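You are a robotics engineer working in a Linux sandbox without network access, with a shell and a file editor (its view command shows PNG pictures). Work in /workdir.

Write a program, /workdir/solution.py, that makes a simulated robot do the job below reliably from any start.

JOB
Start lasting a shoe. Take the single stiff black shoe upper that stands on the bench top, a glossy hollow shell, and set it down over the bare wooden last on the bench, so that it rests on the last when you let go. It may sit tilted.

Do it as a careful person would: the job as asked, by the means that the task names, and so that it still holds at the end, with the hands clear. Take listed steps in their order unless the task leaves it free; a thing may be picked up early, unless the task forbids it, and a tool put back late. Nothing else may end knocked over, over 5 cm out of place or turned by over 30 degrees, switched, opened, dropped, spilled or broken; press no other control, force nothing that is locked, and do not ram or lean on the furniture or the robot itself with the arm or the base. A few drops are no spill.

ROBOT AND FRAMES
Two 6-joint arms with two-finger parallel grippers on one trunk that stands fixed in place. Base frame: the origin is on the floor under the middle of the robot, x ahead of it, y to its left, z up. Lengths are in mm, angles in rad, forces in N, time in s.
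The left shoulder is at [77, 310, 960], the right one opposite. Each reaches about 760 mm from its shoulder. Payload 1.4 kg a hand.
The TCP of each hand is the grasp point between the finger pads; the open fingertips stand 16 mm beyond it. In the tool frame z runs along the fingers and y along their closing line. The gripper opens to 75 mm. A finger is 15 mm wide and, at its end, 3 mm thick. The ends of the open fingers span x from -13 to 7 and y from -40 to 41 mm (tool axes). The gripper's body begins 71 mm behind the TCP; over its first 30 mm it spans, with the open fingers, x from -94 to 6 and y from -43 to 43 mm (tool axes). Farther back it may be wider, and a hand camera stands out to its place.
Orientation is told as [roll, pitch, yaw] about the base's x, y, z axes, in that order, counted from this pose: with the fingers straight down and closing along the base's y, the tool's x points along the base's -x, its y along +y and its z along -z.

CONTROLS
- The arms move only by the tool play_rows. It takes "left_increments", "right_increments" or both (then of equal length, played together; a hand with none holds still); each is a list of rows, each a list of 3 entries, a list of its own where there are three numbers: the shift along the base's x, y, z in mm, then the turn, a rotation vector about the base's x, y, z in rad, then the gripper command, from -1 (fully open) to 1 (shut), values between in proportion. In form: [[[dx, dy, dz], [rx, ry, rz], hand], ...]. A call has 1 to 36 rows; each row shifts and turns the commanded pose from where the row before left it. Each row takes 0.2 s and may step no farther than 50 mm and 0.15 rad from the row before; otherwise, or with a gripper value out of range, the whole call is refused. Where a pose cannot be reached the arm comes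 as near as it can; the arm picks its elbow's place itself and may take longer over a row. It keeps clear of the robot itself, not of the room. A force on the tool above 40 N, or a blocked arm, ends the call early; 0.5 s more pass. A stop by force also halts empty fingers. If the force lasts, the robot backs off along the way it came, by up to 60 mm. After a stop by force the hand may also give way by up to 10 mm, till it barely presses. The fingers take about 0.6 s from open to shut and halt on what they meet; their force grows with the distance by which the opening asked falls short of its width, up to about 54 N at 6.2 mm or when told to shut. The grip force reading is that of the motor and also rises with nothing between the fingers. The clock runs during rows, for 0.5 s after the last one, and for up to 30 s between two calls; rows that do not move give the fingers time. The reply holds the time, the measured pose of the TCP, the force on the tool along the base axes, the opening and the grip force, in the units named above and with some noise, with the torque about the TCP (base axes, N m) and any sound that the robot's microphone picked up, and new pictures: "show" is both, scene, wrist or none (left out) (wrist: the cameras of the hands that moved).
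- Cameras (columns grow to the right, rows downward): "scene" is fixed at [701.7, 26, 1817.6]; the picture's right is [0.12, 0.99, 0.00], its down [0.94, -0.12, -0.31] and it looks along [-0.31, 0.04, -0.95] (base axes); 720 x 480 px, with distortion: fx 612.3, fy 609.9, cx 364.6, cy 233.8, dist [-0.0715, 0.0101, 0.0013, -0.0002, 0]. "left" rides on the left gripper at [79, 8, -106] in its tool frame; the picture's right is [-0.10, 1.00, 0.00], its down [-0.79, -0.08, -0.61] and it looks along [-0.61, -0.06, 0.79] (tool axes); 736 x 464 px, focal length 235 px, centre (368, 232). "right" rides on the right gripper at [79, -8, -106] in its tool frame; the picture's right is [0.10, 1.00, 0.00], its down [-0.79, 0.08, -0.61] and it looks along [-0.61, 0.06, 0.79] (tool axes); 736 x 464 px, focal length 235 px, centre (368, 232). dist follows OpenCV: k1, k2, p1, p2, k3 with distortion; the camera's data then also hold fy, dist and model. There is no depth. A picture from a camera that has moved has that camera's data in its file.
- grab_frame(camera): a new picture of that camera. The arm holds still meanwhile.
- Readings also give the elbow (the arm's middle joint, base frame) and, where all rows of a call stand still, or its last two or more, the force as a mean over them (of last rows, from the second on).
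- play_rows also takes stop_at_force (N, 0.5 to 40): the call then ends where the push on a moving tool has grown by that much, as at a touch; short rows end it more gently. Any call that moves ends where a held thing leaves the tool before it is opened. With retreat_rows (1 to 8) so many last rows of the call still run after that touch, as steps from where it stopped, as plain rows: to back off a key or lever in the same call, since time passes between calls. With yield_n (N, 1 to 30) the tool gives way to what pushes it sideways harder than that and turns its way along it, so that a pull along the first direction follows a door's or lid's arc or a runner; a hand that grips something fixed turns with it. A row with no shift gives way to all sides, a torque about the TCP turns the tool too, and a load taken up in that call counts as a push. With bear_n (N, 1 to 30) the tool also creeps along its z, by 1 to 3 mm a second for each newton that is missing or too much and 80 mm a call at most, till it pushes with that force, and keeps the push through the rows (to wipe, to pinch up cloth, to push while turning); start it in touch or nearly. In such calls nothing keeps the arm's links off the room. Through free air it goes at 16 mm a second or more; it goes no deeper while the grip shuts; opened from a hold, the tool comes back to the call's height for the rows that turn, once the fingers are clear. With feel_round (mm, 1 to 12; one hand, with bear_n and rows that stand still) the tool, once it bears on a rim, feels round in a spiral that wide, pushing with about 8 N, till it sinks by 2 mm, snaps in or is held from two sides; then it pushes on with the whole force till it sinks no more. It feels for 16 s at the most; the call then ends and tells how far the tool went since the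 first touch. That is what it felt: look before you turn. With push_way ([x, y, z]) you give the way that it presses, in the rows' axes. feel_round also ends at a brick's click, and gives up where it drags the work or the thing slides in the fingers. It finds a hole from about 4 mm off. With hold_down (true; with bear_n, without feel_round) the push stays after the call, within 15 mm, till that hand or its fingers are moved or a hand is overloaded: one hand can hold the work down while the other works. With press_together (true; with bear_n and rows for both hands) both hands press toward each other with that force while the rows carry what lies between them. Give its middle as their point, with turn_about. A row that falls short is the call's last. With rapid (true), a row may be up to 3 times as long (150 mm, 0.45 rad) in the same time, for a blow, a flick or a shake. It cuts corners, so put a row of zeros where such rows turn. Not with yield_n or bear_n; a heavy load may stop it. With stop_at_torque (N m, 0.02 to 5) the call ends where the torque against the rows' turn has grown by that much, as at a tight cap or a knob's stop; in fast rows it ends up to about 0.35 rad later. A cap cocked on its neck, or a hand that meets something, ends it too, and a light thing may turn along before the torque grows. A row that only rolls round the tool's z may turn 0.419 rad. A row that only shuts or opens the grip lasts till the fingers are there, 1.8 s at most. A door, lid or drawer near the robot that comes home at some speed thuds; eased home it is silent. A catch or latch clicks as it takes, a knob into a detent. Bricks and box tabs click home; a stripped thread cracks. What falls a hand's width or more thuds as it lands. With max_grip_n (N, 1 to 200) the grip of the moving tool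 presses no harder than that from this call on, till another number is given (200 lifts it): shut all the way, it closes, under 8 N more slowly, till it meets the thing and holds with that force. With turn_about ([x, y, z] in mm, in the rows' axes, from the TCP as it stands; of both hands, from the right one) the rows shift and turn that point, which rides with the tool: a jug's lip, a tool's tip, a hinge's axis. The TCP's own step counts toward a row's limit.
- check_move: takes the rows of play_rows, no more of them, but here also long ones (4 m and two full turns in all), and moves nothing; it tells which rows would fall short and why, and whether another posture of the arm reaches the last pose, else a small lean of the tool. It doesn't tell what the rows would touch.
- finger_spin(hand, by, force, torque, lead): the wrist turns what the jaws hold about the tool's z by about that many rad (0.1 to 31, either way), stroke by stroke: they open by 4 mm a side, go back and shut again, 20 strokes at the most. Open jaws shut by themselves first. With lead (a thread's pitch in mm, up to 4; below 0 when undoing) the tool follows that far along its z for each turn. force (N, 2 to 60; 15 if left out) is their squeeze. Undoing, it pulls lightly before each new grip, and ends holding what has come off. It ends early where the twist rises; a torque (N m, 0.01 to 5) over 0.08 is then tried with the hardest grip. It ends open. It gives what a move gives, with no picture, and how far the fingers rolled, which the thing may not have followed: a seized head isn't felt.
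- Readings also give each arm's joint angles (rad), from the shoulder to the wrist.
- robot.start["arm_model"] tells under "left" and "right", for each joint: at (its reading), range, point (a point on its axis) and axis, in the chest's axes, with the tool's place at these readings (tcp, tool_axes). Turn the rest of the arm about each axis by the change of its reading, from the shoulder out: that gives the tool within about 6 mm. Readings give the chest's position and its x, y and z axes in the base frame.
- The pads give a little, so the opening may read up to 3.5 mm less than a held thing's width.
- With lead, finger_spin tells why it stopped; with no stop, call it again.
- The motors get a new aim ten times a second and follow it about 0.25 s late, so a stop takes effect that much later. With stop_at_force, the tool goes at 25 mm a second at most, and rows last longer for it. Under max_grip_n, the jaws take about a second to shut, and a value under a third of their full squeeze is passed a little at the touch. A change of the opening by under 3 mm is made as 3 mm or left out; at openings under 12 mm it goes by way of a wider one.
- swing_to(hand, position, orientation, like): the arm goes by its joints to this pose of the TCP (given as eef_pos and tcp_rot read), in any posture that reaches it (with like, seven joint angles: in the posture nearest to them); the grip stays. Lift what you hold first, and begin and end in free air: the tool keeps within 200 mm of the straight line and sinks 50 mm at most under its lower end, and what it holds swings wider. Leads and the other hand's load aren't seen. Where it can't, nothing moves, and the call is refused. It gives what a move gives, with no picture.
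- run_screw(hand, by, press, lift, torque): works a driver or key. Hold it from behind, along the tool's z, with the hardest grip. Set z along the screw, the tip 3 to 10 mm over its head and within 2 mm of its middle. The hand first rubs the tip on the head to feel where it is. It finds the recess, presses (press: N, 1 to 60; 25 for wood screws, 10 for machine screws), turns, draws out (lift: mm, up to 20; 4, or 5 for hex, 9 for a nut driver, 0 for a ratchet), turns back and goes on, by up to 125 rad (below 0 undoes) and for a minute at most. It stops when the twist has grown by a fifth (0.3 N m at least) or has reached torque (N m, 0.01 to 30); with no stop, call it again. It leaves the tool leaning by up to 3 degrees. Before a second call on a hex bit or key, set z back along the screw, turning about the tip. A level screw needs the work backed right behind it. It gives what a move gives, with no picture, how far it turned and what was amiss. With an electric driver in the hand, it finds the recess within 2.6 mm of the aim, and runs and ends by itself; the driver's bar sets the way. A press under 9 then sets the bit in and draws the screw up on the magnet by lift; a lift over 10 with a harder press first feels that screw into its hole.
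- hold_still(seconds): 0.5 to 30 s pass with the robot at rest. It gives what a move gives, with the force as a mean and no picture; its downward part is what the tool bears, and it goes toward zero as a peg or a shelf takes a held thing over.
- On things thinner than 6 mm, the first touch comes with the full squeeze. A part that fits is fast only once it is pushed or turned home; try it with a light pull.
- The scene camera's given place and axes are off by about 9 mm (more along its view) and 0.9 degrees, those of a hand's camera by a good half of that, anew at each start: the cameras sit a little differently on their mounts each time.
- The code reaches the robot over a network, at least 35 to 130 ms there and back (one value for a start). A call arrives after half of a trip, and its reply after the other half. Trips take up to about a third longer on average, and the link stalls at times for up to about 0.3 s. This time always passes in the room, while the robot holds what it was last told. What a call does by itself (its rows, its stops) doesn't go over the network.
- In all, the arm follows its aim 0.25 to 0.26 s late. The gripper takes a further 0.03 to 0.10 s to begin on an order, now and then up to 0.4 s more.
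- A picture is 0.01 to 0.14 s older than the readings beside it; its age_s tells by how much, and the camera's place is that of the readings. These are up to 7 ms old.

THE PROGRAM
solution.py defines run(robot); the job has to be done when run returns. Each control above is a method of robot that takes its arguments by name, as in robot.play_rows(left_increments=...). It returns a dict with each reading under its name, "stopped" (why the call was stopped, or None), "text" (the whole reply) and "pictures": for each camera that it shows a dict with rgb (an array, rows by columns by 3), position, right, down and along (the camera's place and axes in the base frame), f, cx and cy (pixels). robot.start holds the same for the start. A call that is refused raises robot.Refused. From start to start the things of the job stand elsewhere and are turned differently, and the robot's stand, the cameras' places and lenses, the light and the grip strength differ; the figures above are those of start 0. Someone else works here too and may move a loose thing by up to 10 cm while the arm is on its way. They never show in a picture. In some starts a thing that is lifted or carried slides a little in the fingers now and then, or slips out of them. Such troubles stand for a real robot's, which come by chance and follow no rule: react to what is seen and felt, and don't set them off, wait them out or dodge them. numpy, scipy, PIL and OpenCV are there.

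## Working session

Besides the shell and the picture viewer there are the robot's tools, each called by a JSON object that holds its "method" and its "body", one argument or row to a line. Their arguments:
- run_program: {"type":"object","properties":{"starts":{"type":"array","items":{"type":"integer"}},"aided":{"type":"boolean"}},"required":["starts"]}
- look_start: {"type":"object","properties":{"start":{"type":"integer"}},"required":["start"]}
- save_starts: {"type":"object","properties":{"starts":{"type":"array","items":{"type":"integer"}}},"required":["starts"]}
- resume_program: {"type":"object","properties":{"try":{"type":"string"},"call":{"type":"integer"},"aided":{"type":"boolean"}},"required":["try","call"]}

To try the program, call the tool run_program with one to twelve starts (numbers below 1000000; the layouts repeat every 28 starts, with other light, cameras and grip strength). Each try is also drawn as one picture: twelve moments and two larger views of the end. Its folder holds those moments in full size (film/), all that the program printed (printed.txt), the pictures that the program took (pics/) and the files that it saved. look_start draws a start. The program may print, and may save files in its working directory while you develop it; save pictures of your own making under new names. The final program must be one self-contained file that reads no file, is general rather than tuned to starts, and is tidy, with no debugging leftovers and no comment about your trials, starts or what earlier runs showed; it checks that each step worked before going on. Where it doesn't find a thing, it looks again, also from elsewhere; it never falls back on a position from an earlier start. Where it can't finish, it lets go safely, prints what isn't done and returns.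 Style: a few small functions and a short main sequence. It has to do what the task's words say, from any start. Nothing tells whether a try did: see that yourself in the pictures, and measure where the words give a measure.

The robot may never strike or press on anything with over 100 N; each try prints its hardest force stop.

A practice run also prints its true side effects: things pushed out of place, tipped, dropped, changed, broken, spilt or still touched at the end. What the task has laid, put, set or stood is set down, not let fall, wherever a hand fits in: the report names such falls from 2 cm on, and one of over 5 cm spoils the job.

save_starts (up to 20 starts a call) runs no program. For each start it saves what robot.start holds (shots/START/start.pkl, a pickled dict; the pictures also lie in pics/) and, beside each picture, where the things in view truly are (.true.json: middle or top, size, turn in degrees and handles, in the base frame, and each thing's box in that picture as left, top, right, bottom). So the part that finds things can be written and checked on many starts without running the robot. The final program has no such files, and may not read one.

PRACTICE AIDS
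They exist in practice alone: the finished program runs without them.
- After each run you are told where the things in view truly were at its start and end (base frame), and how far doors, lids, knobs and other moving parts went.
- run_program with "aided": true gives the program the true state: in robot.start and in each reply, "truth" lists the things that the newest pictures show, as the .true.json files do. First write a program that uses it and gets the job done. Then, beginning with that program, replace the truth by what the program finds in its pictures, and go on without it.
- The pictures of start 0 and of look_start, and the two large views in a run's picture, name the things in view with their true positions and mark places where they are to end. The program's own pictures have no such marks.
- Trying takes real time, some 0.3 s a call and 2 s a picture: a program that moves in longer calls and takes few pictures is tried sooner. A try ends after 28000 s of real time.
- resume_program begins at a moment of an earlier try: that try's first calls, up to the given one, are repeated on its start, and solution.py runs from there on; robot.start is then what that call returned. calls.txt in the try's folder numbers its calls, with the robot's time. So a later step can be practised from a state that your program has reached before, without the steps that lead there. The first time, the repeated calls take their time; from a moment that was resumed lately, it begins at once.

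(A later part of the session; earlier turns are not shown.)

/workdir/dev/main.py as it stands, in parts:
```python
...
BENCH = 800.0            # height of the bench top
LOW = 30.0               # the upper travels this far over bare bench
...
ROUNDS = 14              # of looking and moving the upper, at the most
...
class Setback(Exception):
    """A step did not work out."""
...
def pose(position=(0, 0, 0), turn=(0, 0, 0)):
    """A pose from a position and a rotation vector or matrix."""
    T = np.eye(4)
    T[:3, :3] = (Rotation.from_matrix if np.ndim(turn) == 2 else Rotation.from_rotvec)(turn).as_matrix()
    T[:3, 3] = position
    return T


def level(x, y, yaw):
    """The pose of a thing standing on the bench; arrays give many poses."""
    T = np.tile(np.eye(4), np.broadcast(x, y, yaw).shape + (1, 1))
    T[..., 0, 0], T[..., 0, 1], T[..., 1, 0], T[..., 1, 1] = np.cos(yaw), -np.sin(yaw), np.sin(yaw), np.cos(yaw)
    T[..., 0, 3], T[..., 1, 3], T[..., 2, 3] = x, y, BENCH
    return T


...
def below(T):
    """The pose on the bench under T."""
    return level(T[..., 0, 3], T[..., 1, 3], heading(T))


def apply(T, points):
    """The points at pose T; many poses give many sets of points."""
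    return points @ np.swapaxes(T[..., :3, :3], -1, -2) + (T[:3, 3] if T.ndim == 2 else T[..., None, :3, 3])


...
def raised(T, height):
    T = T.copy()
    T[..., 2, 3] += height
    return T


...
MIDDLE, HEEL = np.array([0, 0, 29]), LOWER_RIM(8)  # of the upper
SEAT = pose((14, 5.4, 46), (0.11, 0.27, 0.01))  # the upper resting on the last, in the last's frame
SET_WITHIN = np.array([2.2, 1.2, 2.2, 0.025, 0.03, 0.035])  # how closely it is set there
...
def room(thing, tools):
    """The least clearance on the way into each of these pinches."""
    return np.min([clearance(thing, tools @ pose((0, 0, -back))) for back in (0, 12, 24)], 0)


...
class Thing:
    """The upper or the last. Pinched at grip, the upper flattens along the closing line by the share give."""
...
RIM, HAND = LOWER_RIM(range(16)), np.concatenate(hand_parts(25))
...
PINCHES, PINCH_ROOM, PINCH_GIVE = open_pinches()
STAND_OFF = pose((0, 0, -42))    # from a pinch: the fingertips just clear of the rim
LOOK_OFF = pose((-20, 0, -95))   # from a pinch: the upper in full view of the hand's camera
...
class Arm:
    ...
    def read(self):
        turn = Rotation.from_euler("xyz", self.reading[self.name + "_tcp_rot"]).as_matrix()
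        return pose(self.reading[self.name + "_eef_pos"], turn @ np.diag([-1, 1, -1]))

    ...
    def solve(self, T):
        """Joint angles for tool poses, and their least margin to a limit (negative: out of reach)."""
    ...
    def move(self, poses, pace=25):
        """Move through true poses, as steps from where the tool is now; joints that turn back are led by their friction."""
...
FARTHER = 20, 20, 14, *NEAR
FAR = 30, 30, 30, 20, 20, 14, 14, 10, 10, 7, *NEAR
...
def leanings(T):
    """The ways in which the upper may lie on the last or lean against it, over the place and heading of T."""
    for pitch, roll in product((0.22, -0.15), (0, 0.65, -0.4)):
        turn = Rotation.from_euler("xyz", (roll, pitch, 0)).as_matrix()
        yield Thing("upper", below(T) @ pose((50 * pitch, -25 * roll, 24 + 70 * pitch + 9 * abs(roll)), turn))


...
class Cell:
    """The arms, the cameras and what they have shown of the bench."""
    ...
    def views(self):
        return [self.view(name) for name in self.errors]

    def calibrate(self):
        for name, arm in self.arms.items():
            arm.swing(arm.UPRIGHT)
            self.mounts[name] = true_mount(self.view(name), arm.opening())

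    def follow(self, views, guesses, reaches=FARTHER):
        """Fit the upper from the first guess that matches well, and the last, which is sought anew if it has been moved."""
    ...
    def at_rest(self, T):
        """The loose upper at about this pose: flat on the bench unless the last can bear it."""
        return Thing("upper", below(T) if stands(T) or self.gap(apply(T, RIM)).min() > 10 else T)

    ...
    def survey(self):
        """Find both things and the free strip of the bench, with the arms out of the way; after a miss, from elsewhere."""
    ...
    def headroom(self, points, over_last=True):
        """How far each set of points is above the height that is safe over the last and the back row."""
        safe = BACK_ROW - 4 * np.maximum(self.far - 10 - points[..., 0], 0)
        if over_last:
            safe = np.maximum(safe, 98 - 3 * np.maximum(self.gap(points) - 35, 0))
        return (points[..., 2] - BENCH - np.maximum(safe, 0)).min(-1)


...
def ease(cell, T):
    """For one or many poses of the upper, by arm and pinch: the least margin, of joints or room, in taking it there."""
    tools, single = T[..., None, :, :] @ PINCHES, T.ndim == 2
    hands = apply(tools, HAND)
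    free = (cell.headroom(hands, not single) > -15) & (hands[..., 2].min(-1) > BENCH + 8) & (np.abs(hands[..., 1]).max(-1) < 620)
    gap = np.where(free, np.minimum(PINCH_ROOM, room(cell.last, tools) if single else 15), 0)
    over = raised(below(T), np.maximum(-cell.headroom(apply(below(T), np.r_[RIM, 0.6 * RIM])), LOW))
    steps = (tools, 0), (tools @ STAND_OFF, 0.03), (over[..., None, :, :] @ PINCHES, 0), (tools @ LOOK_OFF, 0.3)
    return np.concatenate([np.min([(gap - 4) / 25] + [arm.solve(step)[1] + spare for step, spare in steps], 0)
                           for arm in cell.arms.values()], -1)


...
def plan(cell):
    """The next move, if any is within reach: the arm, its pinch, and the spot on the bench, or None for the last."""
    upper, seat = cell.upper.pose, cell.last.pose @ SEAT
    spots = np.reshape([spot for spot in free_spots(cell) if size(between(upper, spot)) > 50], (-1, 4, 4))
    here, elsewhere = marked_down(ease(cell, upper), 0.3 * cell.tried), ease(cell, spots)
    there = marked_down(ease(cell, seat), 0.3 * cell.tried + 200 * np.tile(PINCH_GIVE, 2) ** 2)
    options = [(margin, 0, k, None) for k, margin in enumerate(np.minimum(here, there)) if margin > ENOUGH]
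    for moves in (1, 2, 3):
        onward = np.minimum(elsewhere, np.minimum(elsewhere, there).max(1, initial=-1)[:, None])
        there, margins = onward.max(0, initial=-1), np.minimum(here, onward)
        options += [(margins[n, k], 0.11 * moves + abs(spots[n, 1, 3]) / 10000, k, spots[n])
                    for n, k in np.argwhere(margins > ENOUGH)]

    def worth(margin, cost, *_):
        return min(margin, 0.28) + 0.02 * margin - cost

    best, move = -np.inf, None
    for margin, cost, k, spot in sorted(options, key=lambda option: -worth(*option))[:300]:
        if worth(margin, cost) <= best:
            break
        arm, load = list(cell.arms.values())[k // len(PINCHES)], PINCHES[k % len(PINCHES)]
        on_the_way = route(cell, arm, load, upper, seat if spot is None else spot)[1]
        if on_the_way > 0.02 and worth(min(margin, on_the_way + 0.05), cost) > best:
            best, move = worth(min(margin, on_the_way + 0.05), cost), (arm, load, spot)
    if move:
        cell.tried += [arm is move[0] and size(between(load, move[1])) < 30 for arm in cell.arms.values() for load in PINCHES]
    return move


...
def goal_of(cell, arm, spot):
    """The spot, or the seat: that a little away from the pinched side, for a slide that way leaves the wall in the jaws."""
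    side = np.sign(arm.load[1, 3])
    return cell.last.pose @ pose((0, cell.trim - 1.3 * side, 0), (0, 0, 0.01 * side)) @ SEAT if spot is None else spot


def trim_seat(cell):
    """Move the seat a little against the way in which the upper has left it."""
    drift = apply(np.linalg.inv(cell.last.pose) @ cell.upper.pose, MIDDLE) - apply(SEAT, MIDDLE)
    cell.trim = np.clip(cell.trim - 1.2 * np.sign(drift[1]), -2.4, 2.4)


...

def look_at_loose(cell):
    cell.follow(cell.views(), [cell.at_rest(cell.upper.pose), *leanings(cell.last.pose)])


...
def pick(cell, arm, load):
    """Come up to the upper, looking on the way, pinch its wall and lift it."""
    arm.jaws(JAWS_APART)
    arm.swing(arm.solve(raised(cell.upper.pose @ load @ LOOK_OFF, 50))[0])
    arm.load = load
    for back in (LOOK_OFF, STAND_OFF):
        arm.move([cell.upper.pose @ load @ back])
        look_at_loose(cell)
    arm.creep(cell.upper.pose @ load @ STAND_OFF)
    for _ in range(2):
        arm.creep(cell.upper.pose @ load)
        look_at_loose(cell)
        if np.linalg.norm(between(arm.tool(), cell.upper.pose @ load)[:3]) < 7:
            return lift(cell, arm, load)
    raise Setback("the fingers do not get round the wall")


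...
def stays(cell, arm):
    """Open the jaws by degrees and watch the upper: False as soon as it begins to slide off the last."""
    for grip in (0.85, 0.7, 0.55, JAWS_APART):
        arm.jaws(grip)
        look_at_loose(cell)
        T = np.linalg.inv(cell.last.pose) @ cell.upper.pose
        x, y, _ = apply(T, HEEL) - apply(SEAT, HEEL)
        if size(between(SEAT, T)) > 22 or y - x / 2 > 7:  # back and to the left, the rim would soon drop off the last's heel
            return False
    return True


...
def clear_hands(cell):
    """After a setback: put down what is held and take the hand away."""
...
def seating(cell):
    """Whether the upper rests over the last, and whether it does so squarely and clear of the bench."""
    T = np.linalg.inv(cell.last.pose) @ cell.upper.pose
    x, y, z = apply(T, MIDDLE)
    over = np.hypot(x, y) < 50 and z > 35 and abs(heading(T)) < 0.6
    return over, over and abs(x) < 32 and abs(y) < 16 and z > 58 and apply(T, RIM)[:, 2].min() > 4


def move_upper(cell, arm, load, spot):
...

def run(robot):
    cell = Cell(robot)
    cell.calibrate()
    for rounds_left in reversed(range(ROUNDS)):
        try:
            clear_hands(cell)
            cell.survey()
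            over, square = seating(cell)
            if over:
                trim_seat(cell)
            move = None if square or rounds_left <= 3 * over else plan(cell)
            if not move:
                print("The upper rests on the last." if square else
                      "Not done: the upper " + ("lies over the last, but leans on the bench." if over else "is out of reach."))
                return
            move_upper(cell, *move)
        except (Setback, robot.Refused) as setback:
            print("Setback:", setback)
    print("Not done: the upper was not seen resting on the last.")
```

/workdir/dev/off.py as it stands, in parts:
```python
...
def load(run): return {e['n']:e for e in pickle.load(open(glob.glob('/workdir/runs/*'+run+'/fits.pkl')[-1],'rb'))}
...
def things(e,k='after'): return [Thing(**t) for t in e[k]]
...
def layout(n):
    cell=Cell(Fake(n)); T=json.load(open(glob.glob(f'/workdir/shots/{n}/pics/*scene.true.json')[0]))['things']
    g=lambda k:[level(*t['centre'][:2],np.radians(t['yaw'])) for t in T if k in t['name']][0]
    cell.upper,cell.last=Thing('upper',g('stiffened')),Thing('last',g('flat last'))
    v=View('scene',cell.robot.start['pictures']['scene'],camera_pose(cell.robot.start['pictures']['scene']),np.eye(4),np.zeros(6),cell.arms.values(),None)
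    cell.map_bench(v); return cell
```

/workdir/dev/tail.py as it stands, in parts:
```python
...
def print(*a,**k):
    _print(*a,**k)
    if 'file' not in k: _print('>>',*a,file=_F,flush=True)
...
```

```bash
cd /workdir/dev; for d in ../runs/034*; do echo $(basename $d); grep "^EXP\|^PLAN.*None n\|^>> Set" $d/log.txt | sed 's/ near.*//; s/^EXP //' | cut -c1-170; done
```

```text
034_start226
>> Setback: the fingers do not get round the wall
>> Setback: the goal is out of reach with this pinch
PLAN right 64 None
L (14  6.0 46.6|  7 16  0.7)g0.45 T[23 2 72] L5 (14  6.7 42.4|  6 14  0.2)g0.39 T[22 3 69] > (18  2.4 44.2| 20 16 -1.5)g0.00 T[28 -5 67] w6 False
034_start229
PLAN left 14 None
L (16  6.0 48.0|  6 16  1.0)g0.04 T[22 4 74] L5 (17  7.3 43.8|  7 15  0.8)g0.08 T[22 6 70] > (18  5.9 44.4|  4 16 -0.1)g0.00 T[24 7 69] w25 True
P (16  6.7 45.7|  7 15  1.0)g0.02 T[21 6 71] > (17  3.9 43.7| -0 16  0.4)g0.00 T[23 8 69] w25 True
L (15  7.2 46.3|  7 15  1.3)g0.03 T[21 6 73] L6 (15  8.0 42.4|  7 15  1.6)g0.07 T[19 8 69] > (15  6.8 43.7|  2 15 -1.9)g0.00 T[20 9 69] w6 False
P (14  8.0 44.0|  7 15  0.5)g0.17 T[20 7 70] > (11  6.5 41.9| -9 14  1.0)g0.00 T[16 13 68] w17 False
L (12  6.6 47.3|  7 16  1.4)g0.37 T[19 6 74] L6 (14  7.6 43.8|  7 16  1.4)g0.37 T[20 7 70] > (20  3.7 43.1|  2 17  0.8)g0.00 T[26 6 68] w25 True
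P (14  5.7 46.5|  6 16 -0.6)g0.01 T[19 6 72] > (10  6.2 41.0| -8 14  0.3)g0.00 T[15 13 67] w17 False
L (14  6.8 45.6|  7 16  1.0)g0.10 T[20 6 72] L5 (14  7.6 42.5|  6 16  0.8)g0.16 T[20 7 69] > (13  7.8 42.4| -9 14  0.4)g0.00 T[17 13 68] w16 False
P (13  6.0 47.0|  6 16  1.6)g0.19 T[20 5 73] > (16 -0.7 44.8| 15 16 -0.1)g0.00 T[22 -5 69] w25 True
034_start231
PLAN right 14 None
L (14  6.1 46.3|  6 15  1.7)g0.05 T[24 3 72] L6 (15  6.1 45.0|  6 15  0.9)g0.07 T[24 4 71] > (16  4.3 44.0| 11 15  1.7)g0.00 T[26 1 68] w25 True
P (15  6.2 47.9|  7 15  1.3)g0.00 T[25 5 72] > (17  4.4 44.5|  8 15  3.0)g0.00 T[26 2 68] w25 True
L (14  5.5 47.2|  6 16 -0.8)g0.00 T[24 4 71] L5 (14  5.5 46.5|  7 16 -0.2)g0.06 T[24 4 71] > (17  3.3 43.8| 12 15  1.5)g0.00 T[26 -1 68] w25 True
P (15  5.6 45.1|  6 15  0.8)g0.00 T[26 4 70] > (16  5.9 44.0|  7 15  1.7)g0.00 T[26 4 69] w25 True
L (13  6.9 46.2|  6 15  0.4)g0.01 T[24 4 72] L6 (12  7.8 45.7|  6 15 -0.0)g0.06 T[24 5 71] > (16  5.4 44.0| 11 14  0.7)g0.00 T[25 0 68] w25 True
P (13  7.4 46.5|  6 15  0.3)g0.02 T[24 4 71] > (14  6.8 44.0|  7 15  0.8)g0.00 T[25 4 69] w26 True
034_start234
PLAN right 14 None
L (14  5.8 46.3|  7 15  1.0)g0.03 T[24 3 71] L6 (15  6.6 44.3|  7 15  1.1)g0.05 T[25 3 69] > (16  5.7 43.4| 10 16  1.3)g0.00 T[27 1 68] w25 True
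>> Setback: the upper is not between the fingers
PLAN right 14 None
P (14  5.8 44.6|  6 15 -0.0)g0.02 T[24 4 68] > (15  6.1 44.5|  8 15  0.4)g0.00 T[24 4 69] w26 True
L (13  7.2 47.5|  7 15  1.1)g0.00 T[23 5 72] L5 (12  8.6 45.2|  7 15  1.0)g0.05 T[22 6 69] > (14  7.4 44.8|  6 15  1.3)g0.00 T[23 5 69] w25 True
P (13  6.3 47.9|  6 16  0.5)g0.00 T[22 4 73] > (14  6.0 45.1|  7 14  0.8)g0.00 T[22 3 70] w26 True
L (14  8.0 46.5|  7 15  1.2)g0.01 T[23 5 71] L6 (13  8.8 45.0|  7 16  0.9)g0.06 T[23 6 69] > (15  8.4 44.5|  4 15  1.5)g0.00 T[24 8 69] w25 True
P (14  6.2 46.3|  6 15  0.8)g0.01 T[23 4 71] > (14  6.1 44.8|  8 15  1.3)g0.00 T[24 3 69] w26 True
034_start236
PLAN left 14 None
L (13  7.3 48.2|  7 15  1.3)g0.07 T[22 4 76] L5 (14  7.7 46.0|  7 15  1.5)g0.09 T[22 4 74] > (17  3.2 43.7| 13 16  1.0)g0.00 T[25 -1 69] w25 True
P (15  6.9 44.4|  7 16 -0.4)g0.01 T[23 7 70] > (15  6.1 44.4| -9 16 -0.5)g0.00 T[23 13 69] w11 False
L (15  5.4 46.1|  7 15  1.2)g0.02 T[22 4 73] L27 (15  5.5 45.9|  7 15  1.4)g0.02 T[22 4 72] > (15  4.1 44.5|  7 16  1.1)g0.00 T[22 4 70] w25 True
P (14  5.6 47.6|  7 16 -0.1)g0.02 T[21 5 74] > (13  2.5 45.0|  4 14 -0.5)g0.00 T[20 5 70] w25 True
L (14  7.2 47.2|  7 15  0.9)g0.04 T[21 5 74] L6 (14  6.5 46.3|  7 15  1.3)g0.08 T[22 5 72] > (15  3.7 44.7|  2 16 -0.2)g0.00 T[22 7 70] w25 True
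P (14  5.4 47.0|  6 16  1.1)g0.02 T[21 6 73] > (21 -0.6 46.0| -0 17 -5.8)g0.00 T[30 3 71] w6 False
L (14  5.7 46.7|  7 16  1.5)g0.02 T[21 6 73] L34 (14  5.7 46.5|  7 15  1.6)g0.01 T[21 6 73] > (15  3.1 44.9|  1 16  0.4)g0.00 T[22 8 70] w25 True
034_start240
PLAN right 14 None
L (15  7.2 45.5|  6 15  0.6)g0.00 T[22 4 71] L6 (14  7.6 45.7|  6 15  0.5)g0.04 T[22 4 72] > (16  8.3 43.1| 10 16  1.1)g0.00 T[24 3 69] w25 True
P (15  5.5 46.1|  6 15  0.8)g0.00 T[23 3 72] > (15  6.9 43.2| 13 16  2.1)g0.00 T[24 0 69] w26 True
L (16  5.6 45.1|  6 15  0.7)g0.00 T[24 1 72] L4 (16  6.1 44.2|  6 15  0.2)g0.04 T[24 1 71] > (18  4.9 42.7| 22 17  0.5)g0.00 T[25 -6 68] w6 False
P (15  6.7 46.1|  7 15  1.7)g0.00 T[23 2 72] > (23 -9.8 36.9| 36 16  4.1)g0.00 T[31 -26 58] w6 False
PLAN right 14 None
L (13  7.2 46.3|  7 15  1.5)g0.03 T[21 8 69] L5 (13  8.2 45.2|  7 15  1.9)g0.04 T[20 8 68] > (26  2.7 44.5| 18 19 -7.4)g0.00 T[34 -4 67] w6 False
P (15  7.2 46.1|  6 15  0.5)g0.03 T[24 7 70] > (16  9.2 44.6|  4 16  1.2)g0.00 T[24 7 69] w25 True
034_start252
PLAN left 13 None
P (14  4.9 48.4|  7 16  1.0)g0.06 T[25 2 72] > (13 -16.6 38.7| 39  8 10.5)g0.00 T[20 -34 56] w6 False
PLAN right 64 None
L (13  5.9 46.1|  7 16  1.3)g0.50 T[20 2 70] L6 (15  5.4 44.7|  6 15  1.0)g0.43 T[20 2 68] > (18  2.2 47.9| 18 13  0.5)g0.00 T[23 -3 69] w6 False
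P (15  7.2 46.8|  6 15  2.1)g0.12 T[22 8 68] > (20  8.4 47.8| -5 14  2.9)g0.00 T[24 14 68] w11 False
L (13  6.3 48.2|  7 16  0.7)g0.15 T[20 5 67] L20 (16  7.0 47.1|  7 14  1.8)g0.11 T[21 6 67] > (19  6.3 48.4| -4 15  1.2)g0.00 T[25 11 68] w16 False
P (16  5.6 47.5|  8 14  0.8)g0.08 T[20 4 67] > (15  5.3 49.7|  3 13  1.2)g0.00 T[18 7 70] w25 True
L (14  7.6 44.0|  6 16  0.5)g0.46 T[19 5 63] L5 (15  6.4 42.3|  6 15  0.8)g0.40 T[19 3 62] > (21  8.9 51.9| 15 15 -2.3)g0.00 T[26 4 69] w6 False
P (16  7.1 47.9|  7 15  1.2)g0.19 T[20 5 65] > (21  8.5 53.1| 10 15  0.3)g0.00 T[25 4 69] w25 True
034_start257
PLAN left 14 None
P (16  6.0 46.0|  7 15  1.6)g0.06 T[23 3 74] > (14 -17.4 36.2| 39  9  7.1)g0.00 T[20 -35 57] w6 False
PLAN right 67 None
L (13  7.3 45.2|  7 15  1.1)g0.03 T[22 4 69] L5 (13  6.0 43.6|  7 16  1.1)g0.06 T[22 3 68] > (14  5.0 44.8|  9 16  0.9)g0.00 T[23 2 69] w25 True
P (15  6.6 45.5|  7 15  0.7)g0.03 T[22 4 70] > (15  5.6 45.3|  9 16  0.8)g0.00 T[23 2 69] w25 True
034_start259
PLAN right 14 None
P (14  6.8 45.2|  7 16  0.1)g0.03 T[25 5 70] > (15  6.4 44.1| 10 15  0.9)g0.00 T[26 3 68] w26 True
L (14  5.9 44.5|  6 16  0.9)g0.04 T[25 5 69] L6 (14  7.4 44.1|  6 16  0.7)g0.08 T[26 6 69] > (15  6.8 43.7| 10 15  0.9)g0.00 T[27 4 68] w25 True
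P (16  6.0 45.4|  7 15  0.8)g0.00 T[28 6 70] > (16  3.0 43.7| 13 16  1.5)g0.00 T[28 0 67] w25 True
L (14  7.3 45.8|  6 15  1.7)g0.03 T[27 6 71] L6 (15  7.3 44.5|  6 15  0.9)g0.07 T[26 7 69] > (15  8.1 43.6|  6 16  0.9)g0.00 T[28 8 68] w25 True
P (13  6.1 47.0|  6 16  1.6)g0.02 T[26 6 71] > (13  5.5 44.3|  8 15  1.8)g0.00 T[26 4 69] w25 True
L (13  5.4 47.2|  6 16  1.3)g0.02 T[26 5 72] L36 (13  5.4 47.3|  6 16  1.2)g0.02 T[26 5 72] > (14  4.1 43.9| 10 16  1.7)g0.00 T[27 1 68] w25 True
034_start264
PLAN left 14 None
P (14  7.6 46.4|  7 15  0.3)g0.05 T[24 5 74] > (14  5.0 43.7| 12 16  0.6)g0.00 T[24 0 69] w25 True
L (13  8.3 46.9|  7 16  0.3)g0.02 T[23 6 73] L6 (14  8.7 46.1|  7 15  0.2)g0.06 T[23 6 72] > (15  7.9 43.8|  7 16 -0.0)g0.00 T[24 6 69] w25 True
P (13  6.7 47.0|  6 15 -0.0)g0.02 T[23 5 73] > (13  6.1 44.3| 10 16  1.6)g0.00 T[24 2 69] w25 True
L (15  7.3 44.1|  7 15  2.5)g0.03 T[25 5 70] L5 (15  6.6 44.1|  7 15  1.6)g0.06 T[25 5 70] > (16  6.6 43.7|  8 16  2.3)g0.00 T[25 3 69] w25 True
P (13  6.7 47.2|  6 16  1.2)g0.01 T[23 4 73] > (14  5.2 44.5|  9 16  1.5)g0.00 T[24 2 69] w25 True
L (14  6.2 44.3|  7 16  1.6)g0.01 T[24 5 69] L5 (14  5.9 44.4|  7 16  1.5)g0.05 T[24 5 70] > (15  5.6 43.8|  6 16  1.9)g0.00 T[25 6 69] w25 True
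034_start268
>> Setback: the upper was not found
PLAN right 14 None
P (14  6.3 46.4|  6 16  0.3)g0.03 T[23 3 71] > (15  5.4 45.8| 17 17  0.3)g0.00 T[25 -2 69] w25 True
L (14  5.8 45.9|  6 15  1.1)g0.04 T[22 2 71] L5 (13  6.1 45.5|  6 16  1.1)g0.09 T[22 2 71] > (15  4.9 43.6| 10 16  1.0)g0.00 T[23 0 69] w25 True
P (14  6.1 46.9|  6 16  0.3)g0.02 T[22 2 73] > (15  5.7 44.0| 12 16  0.9)g0.00 T[23 0 70] w25 True
L (14  6.7 45.7|  6 16  0.3)g0.02 T[23 3 72] L5 (15  6.9 45.4|  6 15  0.5)g0.07 T[23 3 72] > (16  6.2 43.1|  9 16  0.5)g0.00 T[24 1 69] w25 True
P (16  5.5 44.5|  7 16  1.4)g0.01 T[24 1 71] > (16  5.3 43.0| 16 16  1.9)g0.00 T[25 -3 69] w26 True
L (15  6.2 45.2|  6 15  0.2)g0.01 T[22 1 72] L5 (15  6.1 45.2|  6 15 -0.0)g0.06 T[22 1 72] > (17  5.3 44.3| 22 16  0.2)g0.00 T[24 -6 68] w6 False
034_start285
PLAN left 14 None
L (15  7.4 46.0|  7 16  1.2)g0.07 T[22 3 75] L6 (15  7.2 46.0|  7 16  0.9)g0.11 T[23 2 75] > (17  3.3 43.3| 10 16  0.2)g0.00 T[23 0 69] w25 True
P (16  6.3 46.4|  7 15  1.2)g0.03 T[22 4 74] > (18  3.5 42.5|  7 17  0.5)g0.00 T[25 1 69] w25 True
L (15  5.4 47.6|  6 16  1.1)g0.04 T[20 3 75] L6 (14  2.8 48.0|  6 16  1.2)g0.08 T[20 0 76] > (15 -15.2 39.0| 41  9  5.4)g0.00 T[18 -33 58] w6 False
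PLAN right 69 None
>> Setback: the upper was not found
```

```bash
cd /workdir/dev; python3 - <<'EOF'
s=open('main.py').read()
def rep(a,b):
    global s
    assert s.count(a)==1,(s.count(a),a)
    s=s.replace(a,b)
rep("pose((14, 5.4, 46)","pose((14, 5.9, 46)"); rep("cell.trim - 1.3 * side","cell.trim - 1.8 * side"); rep("y - x / 2 > 7:","y - x / 2 > 6.5:")
open('main.py','w').write(s)
EOF
cat > why.py <<'EOF'
from off import *
E=lambda p,e: pose(p,Rotation.from_euler('xyz',e,degrees=True).as_matrix())
def parts(cell,T):
    tools=T@PINCHES; hands=apply(tools,HAND)
    over = raised(below(T), np.maximum(-cell.headroom(apply(below(T), np.r_[RIM, 0.6 * RIM])), LOW))
    out=[]
    for arm in cell.arms.values():
        out.append(np.c_[(cell.headroom(hands,False)+15)/100,(hands[...,2].min(-1)-BENCH-8)/100,(np.minimum(PINCH_ROOM,room(cell.last,tools))-4)/25,
          arm.solve(tools)[1],arm.solve(tools@STAND_OFF)[1]+.03,arm.solve(over@PINCHES)[1],arm.solve(tools@LOOK_OFF)[1]+.3])
    return np.concatenate(out)
def show(cell,T,tag):
    cell.upper=Thing('upper',T); m=plan(cell); cell.tried[:]=0
    if m: print(tag,'ok'); return
    P=parts(cell,T); o=np.argsort(-P.min(1))[:3]
    print(tag,'NONE',' | '.join('%s%d '%('lr'[k//70],k%70)+' '.join('%.2f'%min(v,.5) for v in P[k]) for k in o))
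for n in range(20):
    cell=layout(n)
    show(cell,cell.last.pose@E((13,-17,37),(40,9,8)),'%d C+'%n)
cell=layout(2); show(cell,level(589,-113,np.radians(109)),'70002')
cell=layout(11); show(cell,cell.last.pose@E((-104,-22,39),(-24,-6,67)),'70011')
EOF
python3 why.py
```

```text
0 C+ ok
1 C+ ok
2 C+ ok
3 C+ ok
4 C+ ok
5 C+ ok
6 C+ ok
7 C+ ok
8 C+ ok
9 C+ NONE r67 0.47 0.24 0.16 -0.17 -0.18 0.50 -0.08 | r69 0.40 0.17 0.15 -0.31 -0.34 0.50 -0.25 | r66 0.45 0.22 0.25 -0.35 -0.39 0.50 -0.32
10 C+ ok
11 C+ ok
12 C+ ok
13 C+ ok
14 C+ NONE r62 0.25 0.02 0.23 -0.08 -0.04 0.50 0.19 | l62 0.25 0.02 0.23 0.03 0.28 -0.14 0.50 | r63 0.45 0.22 0.26 -0.15 -0.10 0.50 0.14
15 C+ ok
16 C+ ok
17 C+ ok
18 C+ ok
19 C+ ok
70002 ok
70011 NONE r5 0.18 0.35 0.17 -0.01 0.08 0.50 0.37 | r32 0.14 0.37 0.16 -0.07 -0.01 0.50 0.28 | r24 0.15 0.35 0.22 -0.07 0.02 0.50 0.28
```

```bash
cd /workdir/dev; cat > why2.py <<'EOF'
exec(open('why.py').read().split('for n in range(20)')[0])
for run,n in (('033_start70012',12),('033_start70002',2)):
    e=load(run); e=e[max(e)]; U,L=things(e); cell=layout(n); print(run,cell.near,cell.far,fmt(cell.last.pose),fmt(L.pose),fmt(U.pose))
    cell.last=L; show(cell,U.pose,'est')
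    for far in (660,640,620): cell.far=far; show(cell,U.pose,'far %d'%far)
EOF
python3 why2.py; grep PLAN ../runs/033_start70002/log.txt ../runs/033_start70012/log.txt;  grep -h "^PLAN.*near" ../runs/03[0-4]*/log.txt | sed 's/.*near\/far//' | sort | uniq -c
```

```text
033_start70012 395 695 (518 -128 800|0 0 103) (514 -129 799|0 0 103) (528 -115 835|40 9 111)
est NONE l62 0.23 -0.00 0.23 0.08 0.28 0.26 0.50 | l14 0.27 0.04 0.26 -0.06 0.12 0.11 0.50 | r68 0.38 0.15 0.18 -0.06 -0.06 0.50 0.14
far 660 NONE l62 0.23 -0.00 0.23 0.08 0.28 0.26 0.50 | l14 0.19 0.04 0.26 -0.06 0.12 0.11 0.50 | r68 0.35 0.15 0.18 -0.06 -0.06 0.50 0.14
far 640 NONE l68 -0.45 0.15 0.18 -0.43 -0.31 -0.26 -0.06 | r68 -0.45 0.15 0.18 -0.06 -0.06 0.50 0.14 | r69 -0.47 0.16 0.15 -0.07 -0.06 0.45 0.14
far 620 NONE l50 -0.49 0.50 0.23 -0.31 -0.19 -0.27 0.03 | l46 -0.56 0.50 0.30 -0.33 -0.24 -0.35 -0.09 | l12 -0.57 0.49 0.24 -0.32 -0.25 -0.40 -0.19
033_start70002 410 710 (455 -223 800|0 0 108) (446 -222 800|0 0 108) (589 -113 801|-0 -0 109)
est ok
far 660 NONE l50 -0.17 0.22 0.23 -0.44 -0.27 -0.61 0.03 | l46 -0.23 0.21 0.30 -0.55 -0.43 -0.72 -0.20 | r53 -0.72 0.24 0.17 0.09 0.18 -0.18 0.39
far 640 NONE l50 -0.18 0.22 0.23 -0.44 -0.27 -0.62 0.03 | l46 -0.23 0.21 0.30 -0.55 -0.43 -0.72 -0.20 | l40 -0.25 0.20 0.28 -0.59 -0.53 -0.76 -0.38
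far 620 NONE l46 -0.67 0.21 0.30 -0.55 -0.43 -0.72 -0.20 | l40 -0.54 0.20 0.28 -0.59 -0.53 -0.76 -0.38 | l50 -0.77 0.22 0.23 -0.44 -0.27 -0.62 0.03
../runs/033_start70002/log.txt:PLAN left 19 (535 40 800|0 0 90) near/far 375 680
../runs/033_start70002/log.txt:PLAN right 19 None near/far 375 680
../runs/033_start70002/log.txt:PLAN None
../runs/033_start70012/log.txt:PLAN left 64 (490 160 800|0 0 135) near/far 390 660
../runs/033_start70012/log.txt:PLAN left 13 None near/far 385 660
../runs/033_start70012/log.txt:PLAN left 14 None near/far 390 660
../runs/033_start70012/log.txt:PLAN None
      1  330 625
      1  330 630
      1  330 635
      2  335 595
      1  335 620
      1  335 625
      1  335 630
      2  335 635
      1  335 640
      1  340 610
      1  340 615
      2  340 620
      4  340 630
      1  340 640
      1  345 615
      3  345 640
      4  375 680
      3  380 650
      1  380 655
      2  380 665
      2  380 670
      2  380 675
      3  380 680
      1  380 685
      2  380 690
      1  385 655
      3  385 660
      3  385 670
      6  385 675
      4  385 680
     10  385 685
      1  385 690
      1  390 655
      4  390 660
      4  390 665
      3  390 670
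      1  390 675
      3  390 680
      1  390 685
      2  390 690
      2  390 695
      3  395 670
      5  395 675
      1  395 680
      1  395 700
      1  420 730
      3  425 730
      5  430 730
      6  430 735
      4  430 740
      3  435 710
      2  435 730
      2  435 735
      2  435 740
      1  435 745
      1  440 725
      1  440 730
      1  440 735
      2  440 740
      1  450 750
      1  450 755
```

```bash
cd /workdir/dev; grep -h -B3 "^>> Setback: the upper was not found" ../runs/034*/log.txt | grep "^#" | cut -c1-200; grep -B12 "^>> Setback: the fingers\|^>> Setback: the goal" ../runs/034_start226/log.txt | grep -v "^   \." | cut -c1-220; grep PLAN ../runs/034_start226/log.txt;  grep -B8 "^>> Setback: the upper is not" ../runs/034_start234/log.txt | cut -c1-200
```

```text
#2/15 pick n7 1s U(570 332 800|0 -0 97) g0.00 rel(-322 -376 -0|0 -0 -114) c[-322, -376, 29] d37/2 0.37 s634/634 l152/585 r206/653 | 0.85 s444/539 l0/0 r585/601
#45/241 stays n7 0s U(460 -128 852|6 18 72) g0.00 rel(17 1 52|6 18 -3) c[26, -2, 80] d16/0 0.56 s304/379 l142/336 r194/424 | 0.90 s27/42 l235/244 r91/91
#4/29 pick n1 0s U(484 114 799|0 -0 -2) g0.00 rel(306 -140 0|0 -1 -111) c[306, -140, 29] d27/1 0.95 s319/341 l518/518 r505/526 | 0.95 s557/566 l341/363 r704/718
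      TRUE c[308, -139, 28] dyaw -111 tilt 1 last [455.0, -223.0, 839.0] 108.0
#5/35 pick n1 0s U(471 92 800|0 -0 4) g0.00 rel(290 -119 0|0 -1 -105) c[290, -119, 29] d35/1 0.92 s314/346 l552/552 r484/534 | 0.90 s546/566 l350/399 r704/718
      TRUE c[290, -120, 28] dyaw -105 tilt 2 last [455.0, -223.0, 839.0] 108.0
>> Setback: the fingers do not get round the wall
--
#11/76 pick n1 0s U(468 90 800|0 -0 2) g0.00 rel(290 -117 0|0 -1 -107) c[290, -116, 29] d7/1 0.91 s116/136 l662/679 r338/374 | 0.98 s555/566 l0/0 r698/718
      TRUE c[289, -117, 28] dyaw -105 tilt 2 last [455.0, -223.0, 839.0] 108.0
#12/81 pick n1 0s U(468 90 800|0 -0 2) g0.00 rel(289 -117 0|0 -1 -107) c[289, -116, 29] d1/0 0.91 s126/146 l675/684 r316/356 | 0.96 s538/566 l0/0 r687/718
      TRUE c[289, -117, 28] dyaw -105 tilt 2 last [455.0, -223.0, 839.0] 108.0
#13/86 lift n1 0s U(502 58 829|-5 -9 -4) g0.19 rel(247 -138 29|-5 -10 -113) c[249, -121, 66] d32/1 0.91 s121/142 l335/362 r452/454 | 0.93 s516/563 l167/167 r704/718 hold(3 2 -4|-1 -1 -8)
      TRUE c[255, -135, 57] dyaw -113 tilt 8 last [455.0, -223.0, 839.0] 108.0
>> Setback: the goal is out of reach with this pinch
PLAN left 18 (510 40 800|0 0 105) near/far 380 670
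PLAN left 53 (510 40 800|0 0 120) near/far 380 675
PLAN left 54 (515 40 800|0 0 120) near/far 385 675
PLAN right 64 None near/far 385 675
      TRUE c[27, 1, 68] dyaw 3 tilt 20 last [471.0, -174.0, 839.0] 129.0
   . 137 127.5 jaws<stays<settle r 3 [512.8, -150.8, 902.0] F [-0.7, 0.1, -0.4] w 24.8 0.0 
#26/140 stays n2 0s U(458 -159 842|9 16 132) g0.00 rel(16 6 43|10 16 1) c[24, 1, 71] d1/0 1.00 s450/450 l157/157 r394/394 | 0.78 s115/137 l0/0 r36/75
      TRUE c[27, 1, 68] dyaw 3 tilt 20 last [471.0, -174.0, 839.0] 129.0
EXP L (14  5.8 46.3|  7 15  1.0)g0.03 T[24 3 71] L6 (15  6.6 44.3|  7 15  1.1)g0.05 T[25 3 69] > (16  5.7 43.4| 10 16  1.3)g0.00 T[27 1 68] w25 True
   . 141 129.8 move<creep<settle r 6 [517.9, -146.5, 903.9] F [-1.8, -3.4, 0.3] w 24.8 0.1 
   . 142 132.0 jaws<shut<lift r 3 [518.8, -145.4, 904.5] F [-1.4, -1.9, 0.5] w 0.0 42.1 
   . 143 133.7 move<lift<settle r 6 [518.4, -146.2, 934.8] F [0.5, -0.8, -3.1] w 0.0 42.0 
>> Setback: the upper is not between the fingers
```

```bash
cd /workdir/dev; python3 - <<'EOF'
s=open('main.py').read()
def rep(a,b):
    global s
    assert s.count(a)==1,(s.count(a),a)
    s=s.replace(a,b)
rep("> BENCH + 8)","> BENCH + 5)")
rep('''def look_at_loose(cell):
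    cell.follow(cell.views(), [cell.at_rest(cell.upper.pose), *leanings(cell.last.pose)])''','''def look_at_loose(cell, reaches=FARTHER):
    cell.follow(cell.views(), [cell.at_rest(cell.upper.pose), *leanings(cell.last.pose)], reaches)''')
rep('''    for back in (LOOK_OFF, STAND_OFF):
        arm.move([cell.upper.pose @ load @ back])
        look_at_loose(cell)
''','''    for back, reaches in ((LOOK_OFF, FAR), (STAND_OFF, FARTHER)):
        arm.move([cell.upper.pose @ load @ back])
        look_at_loose(cell, reaches)
''')
rep('''    """The next move, if any is within reach: the arm, its pinch, and the spot on the bench, or None for the last."""''','''    """The next move: the arm, its pinch, and the spot on the bench, or None for the last."""''')
rep('''    if move:
        cell.tried += [''','''    if not move:
        raise Setback("no pinch is within reach")
    cell.tried += [''')
old=s[s.index('def run(robot):'):]
rep(old,'''def run(robot):
    cell, over = Cell(robot), False
    cell.calibrate()
    for rounds_left in reversed(range(ROUNDS)):
        try:
            clear_hands(cell)
            cell.survey()
            over, square = seating(cell)
            if square:
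                print("The upper rests on the last.")
                return
            if rounds_left <= 3 * over:
                break
            if over:
                trim_seat(cell)
            move_upper(cell, *plan(cell))
        except (Setback, robot.Refused) as setback:
            print("Setback:", setback)
    print("Not done: the upper", "lies askew over the last." if over else "was not seen resting on the last.")
''')
open('main.py','w').write(s)
EOF
cat main.py tail.py > ../solution.py; python3 -m pyflakes main.py 2>&1 | head; python3 -c "
for k,lay in enumerate([0,1,2,5,7,10,12,14,15,16,9,6]): print(28*(3001+k*7)+lay,end=', ')"
```

```text
python3.13: No module named pyflakes
84028, 84225, 84422, 84621, 84819, 85018, 85216, 85414, 85611, 85808, 85997, 86190, 
```

{"method": "run_program", "body": {
  "starts": [84028,84225,84422,84621,84819,85018,85216,85414,85611,85808,85997,86190]
}}

```text
start 84028: the program ran to its end; ended at 117 s after 111 calls; force stops 0; side effects: none; picture: runs/035_start84028/film.png
truly, at the start (base frame, mm): stiffened upper middle [503.0, 181.0, 829.0], turned 149.0 degrees; right-foot square-toed flat last middle [458.0, -217.0, 839.0], turned 107.0 degrees; lasting margin middle [721.0, -198.0, 900.0], its own corners [[790.0, -170.0, 887.0], [672.0, -169.0, 914.0], [672.0, -222.0, 914.0], [790.0, -238.0, 887.0]], 44% lying open
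truly, at the end (base frame, mm): stiffened upper middle [447.0, -194.0, 869.0], turned 109.0 degrees; right-foot square-toed flat last middle [458.0, -217.0, 839.0], turned 107.0 degrees
truly, parts that move: bench stove knob turns from 0 (shut) to 150 (open) degrees: 0 at the start, 0 to 0 on the way, 0 at the end; pincer handle turns from 0 (shut) to 42 (open) degrees: 10 at the start, 10 to 10 on the way, 10 at the end
The upper rests on the last.

start 84225: the program ran to its end; ended at 233 s after 220 calls; force stops 0; side effects: none; picture: runs/035_start84225/film.png
truly, at the start (base frame, mm): stiffened upper middle [547.0, 130.0, 829.0], turned 58.0 degrees; right-foot square-toed flat last middle [563.0, -179.0, 839.0], turned -112.0 degrees
truly, at the end (base frame, mm): stiffened upper middle [557.0, -201.0, 869.0], turned -110.0 degrees; right-foot square-toed flat last middle [563.0, -179.0, 839.0], turned -112.0 degrees
truly, parts that move: pincer handle turns from 0 (shut) to 42 (open) degrees: 10 at the start, 10 to 10 on the way, 10 at the end; bench stove knob turns from 0 (shut) to 150 (open) degrees: 0 at the start, 0 to 0 on the way, 0 at the end
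The upper rests on the last.

start 84422: the program ran to its end; ended at 241 s after 248 calls; force stops 0; side effects: none; picture: runs/035_start84422/film.png
truly, at the start (base frame, mm): stiffened upper middle [502.0, 130.0, 829.0], turned -7.0 degrees; right-foot square-toed flat last middle [455.0, -223.0, 839.0], turned 108.0 degrees; lasting margin middle [721.0, -102.0, 901.0], its own corners [[790.0, -63.0, 887.0], [672.0, -78.0, 915.0], [672.0, -131.0, 916.0], [790.0, -131.0, 887.0]], 49% lying open; lasting margin middle [721.0, -248.0, 900.0], its own corners [[790.0, -220.0, 887.0], [672.0, -219.0, 914.0], [672.0, -272.0, 914.0], [790.0, -288.0, 887.0]], 44% lying open
truly, at the end (base frame, mm): stiffened upper middle [444.0, -202.0, 870.0], turned 109.0 degrees; right-foot square-toed flat last middle [455.0, -223.0, 839.0], turned 108.0 degrees
truly, parts that move: bench stove knob turns from 0 (shut) to 150 (open) degrees: 0 at the start, 0 to 0 on the way, 0 at the end; pincer handle turns from 0 (shut) to 42 (open) degrees: 10 at the start, 10 to 10 on the way, 10 at the end
Setback: the upper is not between the fingers
The upper rests on the last.

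start 84621: the program ran to its end; ended at 156 s after 96 calls; force stops 0; side effects: none; picture: runs/035_start84621/film.png
truly, at the start (base frame, mm): stiffened upper middle [458.0, 269.0, 829.0], turned -176.0 degrees; right-foot square-toed flat last middle [461.0, -139.0, 839.0], turned 73.0 degrees; lasting margin middle [671.0, -148.0, 900.0], its own corners [[740.0, -120.0, 887.0], [622.0, -119.0, 914.0], [622.0, -172.0, 914.0], [740.0, -187.0, 887.0]], 44% lying open; lasting margin middle [671.0, -2.0, 901.0], its own corners [[740.0, 37.0, 887.0], [622.0, 22.0, 915.0], [622.0, -31.0, 916.0], [740.0, -30.0, 887.0]], 49% lying open; bench stove knob middle [650.0, 558.0, 858.0], turned to 0.0 degrees (shut 0.0, open 150.0)
truly, at the end (base frame, mm): stiffened upper middle [466.0, -116.0, 869.0], turned 75.0 degrees; right-foot square-toed flat last middle [461.0, -139.0, 839.0], turned 73.0 degrees
truly, parts that move: bench stove knob turns from 0 (shut) to 150 (open) degrees: 0 at the start, 0 to 0 on the way, 0 at the end; pincer handle turns from 0 (shut) to 42 (open) degrees: 10 at the start, 10 to 10 on the way, 10 at the end
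The upper rests on the last.

start 84819: the program ran to its end; ended at 164 s after 148 calls; force stops 0; side effects: none; picture: runs/035_start84819/film.png
truly, at the start (base frame, mm): stiffened upper middle [557.0, 26.0, 829.0], turned 97.0 degrees; right-foot square-toed flat last middle [528.0, -277.0, 839.0], turned 138.0 degrees
truly, at the end (base frame, mm): stiffened upper middle [505.0, -265.0, 869.0], turned 141.0 degrees; right-foot square-toed flat last middle [528.0, -277.0, 839.0], turned 138.0 degrees
truly, parts that move: pincer handle turns from 0 (shut) to 42 (open) degrees: 10 at the start, 10 to 10 on the way, 10 at the end
The upper rests on the last.

start 85018: the program ran to its end; ended at 98 s after 105 calls; force stops 0; side effects: none; picture: runs/035_start85018/film.png
truly, at the start (base frame, mm): stiffened upper middle [499.0, 238.0, 829.0], turned -120.0 degrees; right-foot square-toed flat last middle [471.0, -174.0, 839.0], turned 129.0 degrees
truly, at the end (base frame, mm): stiffened upper middle [453.0, -158.0, 869.0], turned 130.0 degrees; right-foot square-toed flat last middle [471.0, -174.0, 839.0], turned 129.0 degrees
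truly, parts that move: bench stove knob turns from 0 (shut) to 150 (open) degrees: 0 at the start, 0 to 0 on the way, 0 at the end; pincer handle turns from 0 (shut) to 42 (open) degrees: 10 at the start, 10 to 10 on the way, 10 at the end
The upper rests on the last.

start 85216: the program ran to its end; ended at 269 s after 233 calls; force stops 0; side effects: none; picture: runs/035_start85216/film.png
truly, at the start (base frame, mm): stiffened upper middle [553.0, 145.0, 829.0], turned 77.0 degrees; right-foot square-toed flat last middle [518.0, -128.0, 839.0], turned 103.0 degrees
truly, at the end (base frame, mm): stiffened upper middle [507.0, -104.0, 869.0], turned 105.0 degrees; right-foot square-toed flat last middle [518.0, -128.0, 839.0], turned 103.0 degrees
truly, parts that move: bench stove knob turns from 0 (shut) to 150 (open) degrees: 0 at the start, 0 to 0 on the way, 0 at the end; pincer handle turns from 0 (shut) to 42 (open) degrees: 10 at the start, 10 to 10 on the way, 10 at the end; heel tack slides from 0 (shut) to 10 (open) mm: 0 at the start, 0 to 0 on the way, 0 at the end
Setback: the upper was not found
The upper rests on the last.

start 85414: the program ran to its end; ended at 223 s after 216 calls; force stops 0; side effects: none; picture: runs/035_start85414/film.png
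truly, at the start (base frame, mm): stiffened upper middle [548.0, 146.0, 829.0], turned -5.0 degrees; right-foot square-toed flat last middle [578.0, -142.0, 839.0], turned 129.0 degrees
truly, at the end (base frame, mm): stiffened upper middle [560.0, -125.0, 869.0], turned 132.0 degrees; right-foot square-toed flat last middle [578.0, -142.0, 839.0], turned 129.0 degrees
truly, parts that move: bench stove knob turns from 0 (shut) to 150 (open) degrees: 0 at the start, 0 to 0 on the way, 0 at the end; pincer handle turns from 0 (shut) to 42 (open) degrees: 10 at the start, 10 to 10 on the way, 10 at the end
The upper rests on the last.

start 85611: the program ran to its end; ended at 158 s after 165 calls; force stops 0; side effects: none; picture: runs/035_start85611/film.png
truly, at the start (base frame, mm): stiffened upper middle [452.0, 156.0, 829.0], turned 121.0 degrees; right-foot square-toed flat last middle [443.0, -204.0, 839.0], turned -97.0 degrees; lasting margin middle [671.0, -148.0, 900.0], its own corners [[740.0, -120.0, 887.0], [622.0, -119.0, 914.0], [622.0, -172.0, 914.0], [740.0, -188.0, 887.0]], 44% lying open; lasting margin middle [671.0, -2.0, 901.0], its own corners [[740.0, 37.0, 887.0], [622.0, 22.0, 915.0], [622.0, -31.0, 916.0], [740.0, -31.0, 887.0]], 49% lying open; bench stove knob middle [650.0, 558.0, 858.0], turned to 0.0 degrees (shut 0.0, open 150.0)
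truly, at the end (base frame, mm): stiffened upper middle [444.0, -224.0, 870.0], turned -93.0 degrees; right-foot square-toed flat last middle [443.0, -204.0, 839.0], turned -97.0 degrees
truly, parts that move: bench stove knob turns from 0 (shut) to 150 (open) degrees: 0 at the start, 0 to 0 on the way, 0 at the end; pincer handle turns from 0 (shut) to 42 (open) degrees: 10 at the start, 10 to 10 on the way, 10 at the end
The upper rests on the last.

start 85808: the program ran to its end; ended at 154 s after 159 calls; force stops 0; side effects: none; picture: runs/035_start85808/film.png
truly, at the start (base frame, mm): stiffened upper middle [560.0, 295.0, 829.0], turned 96.0 degrees; right-foot square-toed flat last middle [482.0, -158.0, 839.0], turned -150.0 degrees
truly, at the end (base frame, mm): stiffened upper middle [462.0, -175.0, 869.0], turned -148.0 degrees; right-foot square-toed flat last middle [482.0, -158.0, 839.0], turned -150.0 degrees
truly, parts that move: bench stove knob turns from 0 (shut) to 150 (open) degrees: 0 at the start, 0 to 0 on the way, 0 at the end; pincer handle turns from 0 (shut) to 42 (open) degrees: 10 at the start, 10 to 10 on the way, 10 at the end
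The upper rests on the last.

start 85997: the program ran to its end; ended at 377 s after 401 calls; force stops 0; side effects: none; picture: runs/035_start85997/film.png
truly, at the start (base frame, mm): stiffened upper middle [552.0, 44.0, 829.0], turned -107.0 degrees; right-foot square-toed flat last middle [546.0, -302.0, 839.0], turned 42.0 degrees
truly, at the end (base frame, mm): stiffened upper middle [566.0, -285.0, 868.0], turned 45.0 degrees; right-foot square-toed flat last middle [546.0, -302.0, 839.0], turned 42.0 degrees
truly, parts that move: bench stove knob turns from 0 (shut) to 150 (open) degrees: 0 at the start, 0 to 0 on the way, 0 at the end; pincer handle turns from 0 (shut) to 42 (open) degrees: 10 at the start, 10 to 10 on the way, 10 at the end
Setback: the upper has come along with the hand
The upper rests on the last.

start 86190: the program ran to its end; ended at 177 s after 162 calls; force stops 0; side effects: none; picture: runs/035_start86190/film.png
truly, at the start (base frame, mm): stiffened upper middle [522.0, 44.0, 829.0], turned 106.0 degrees; right-foot square-toed flat last middle [482.0, -233.0, 839.0], turned -79.0 degrees; lasting margin middle [721.0, -198.0, 900.0], its own corners [[790.0, -170.0, 887.0], [672.0, -169.0, 914.0], [672.0, -222.0, 914.0], [790.0, -238.0, 887.0]], 44% lying open
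truly, at the end (base frame, mm): stiffened upper middle [487.0, -257.0, 869.0], turned -76.0 degrees; right-foot square-toed flat last middle [482.0, -233.0, 839.0], turned -79.0 degrees
truly, parts that move: pincer handle turns from 0 (shut) to 42 (open) degrees: 10 at the start, 10 to 10 on the way, 10 at the end; heel tack slides from 0 (shut) to 10 (open) mm: 0 at the start, 0 to 0 on the way, 0 at the end
The upper rests on the last.
```

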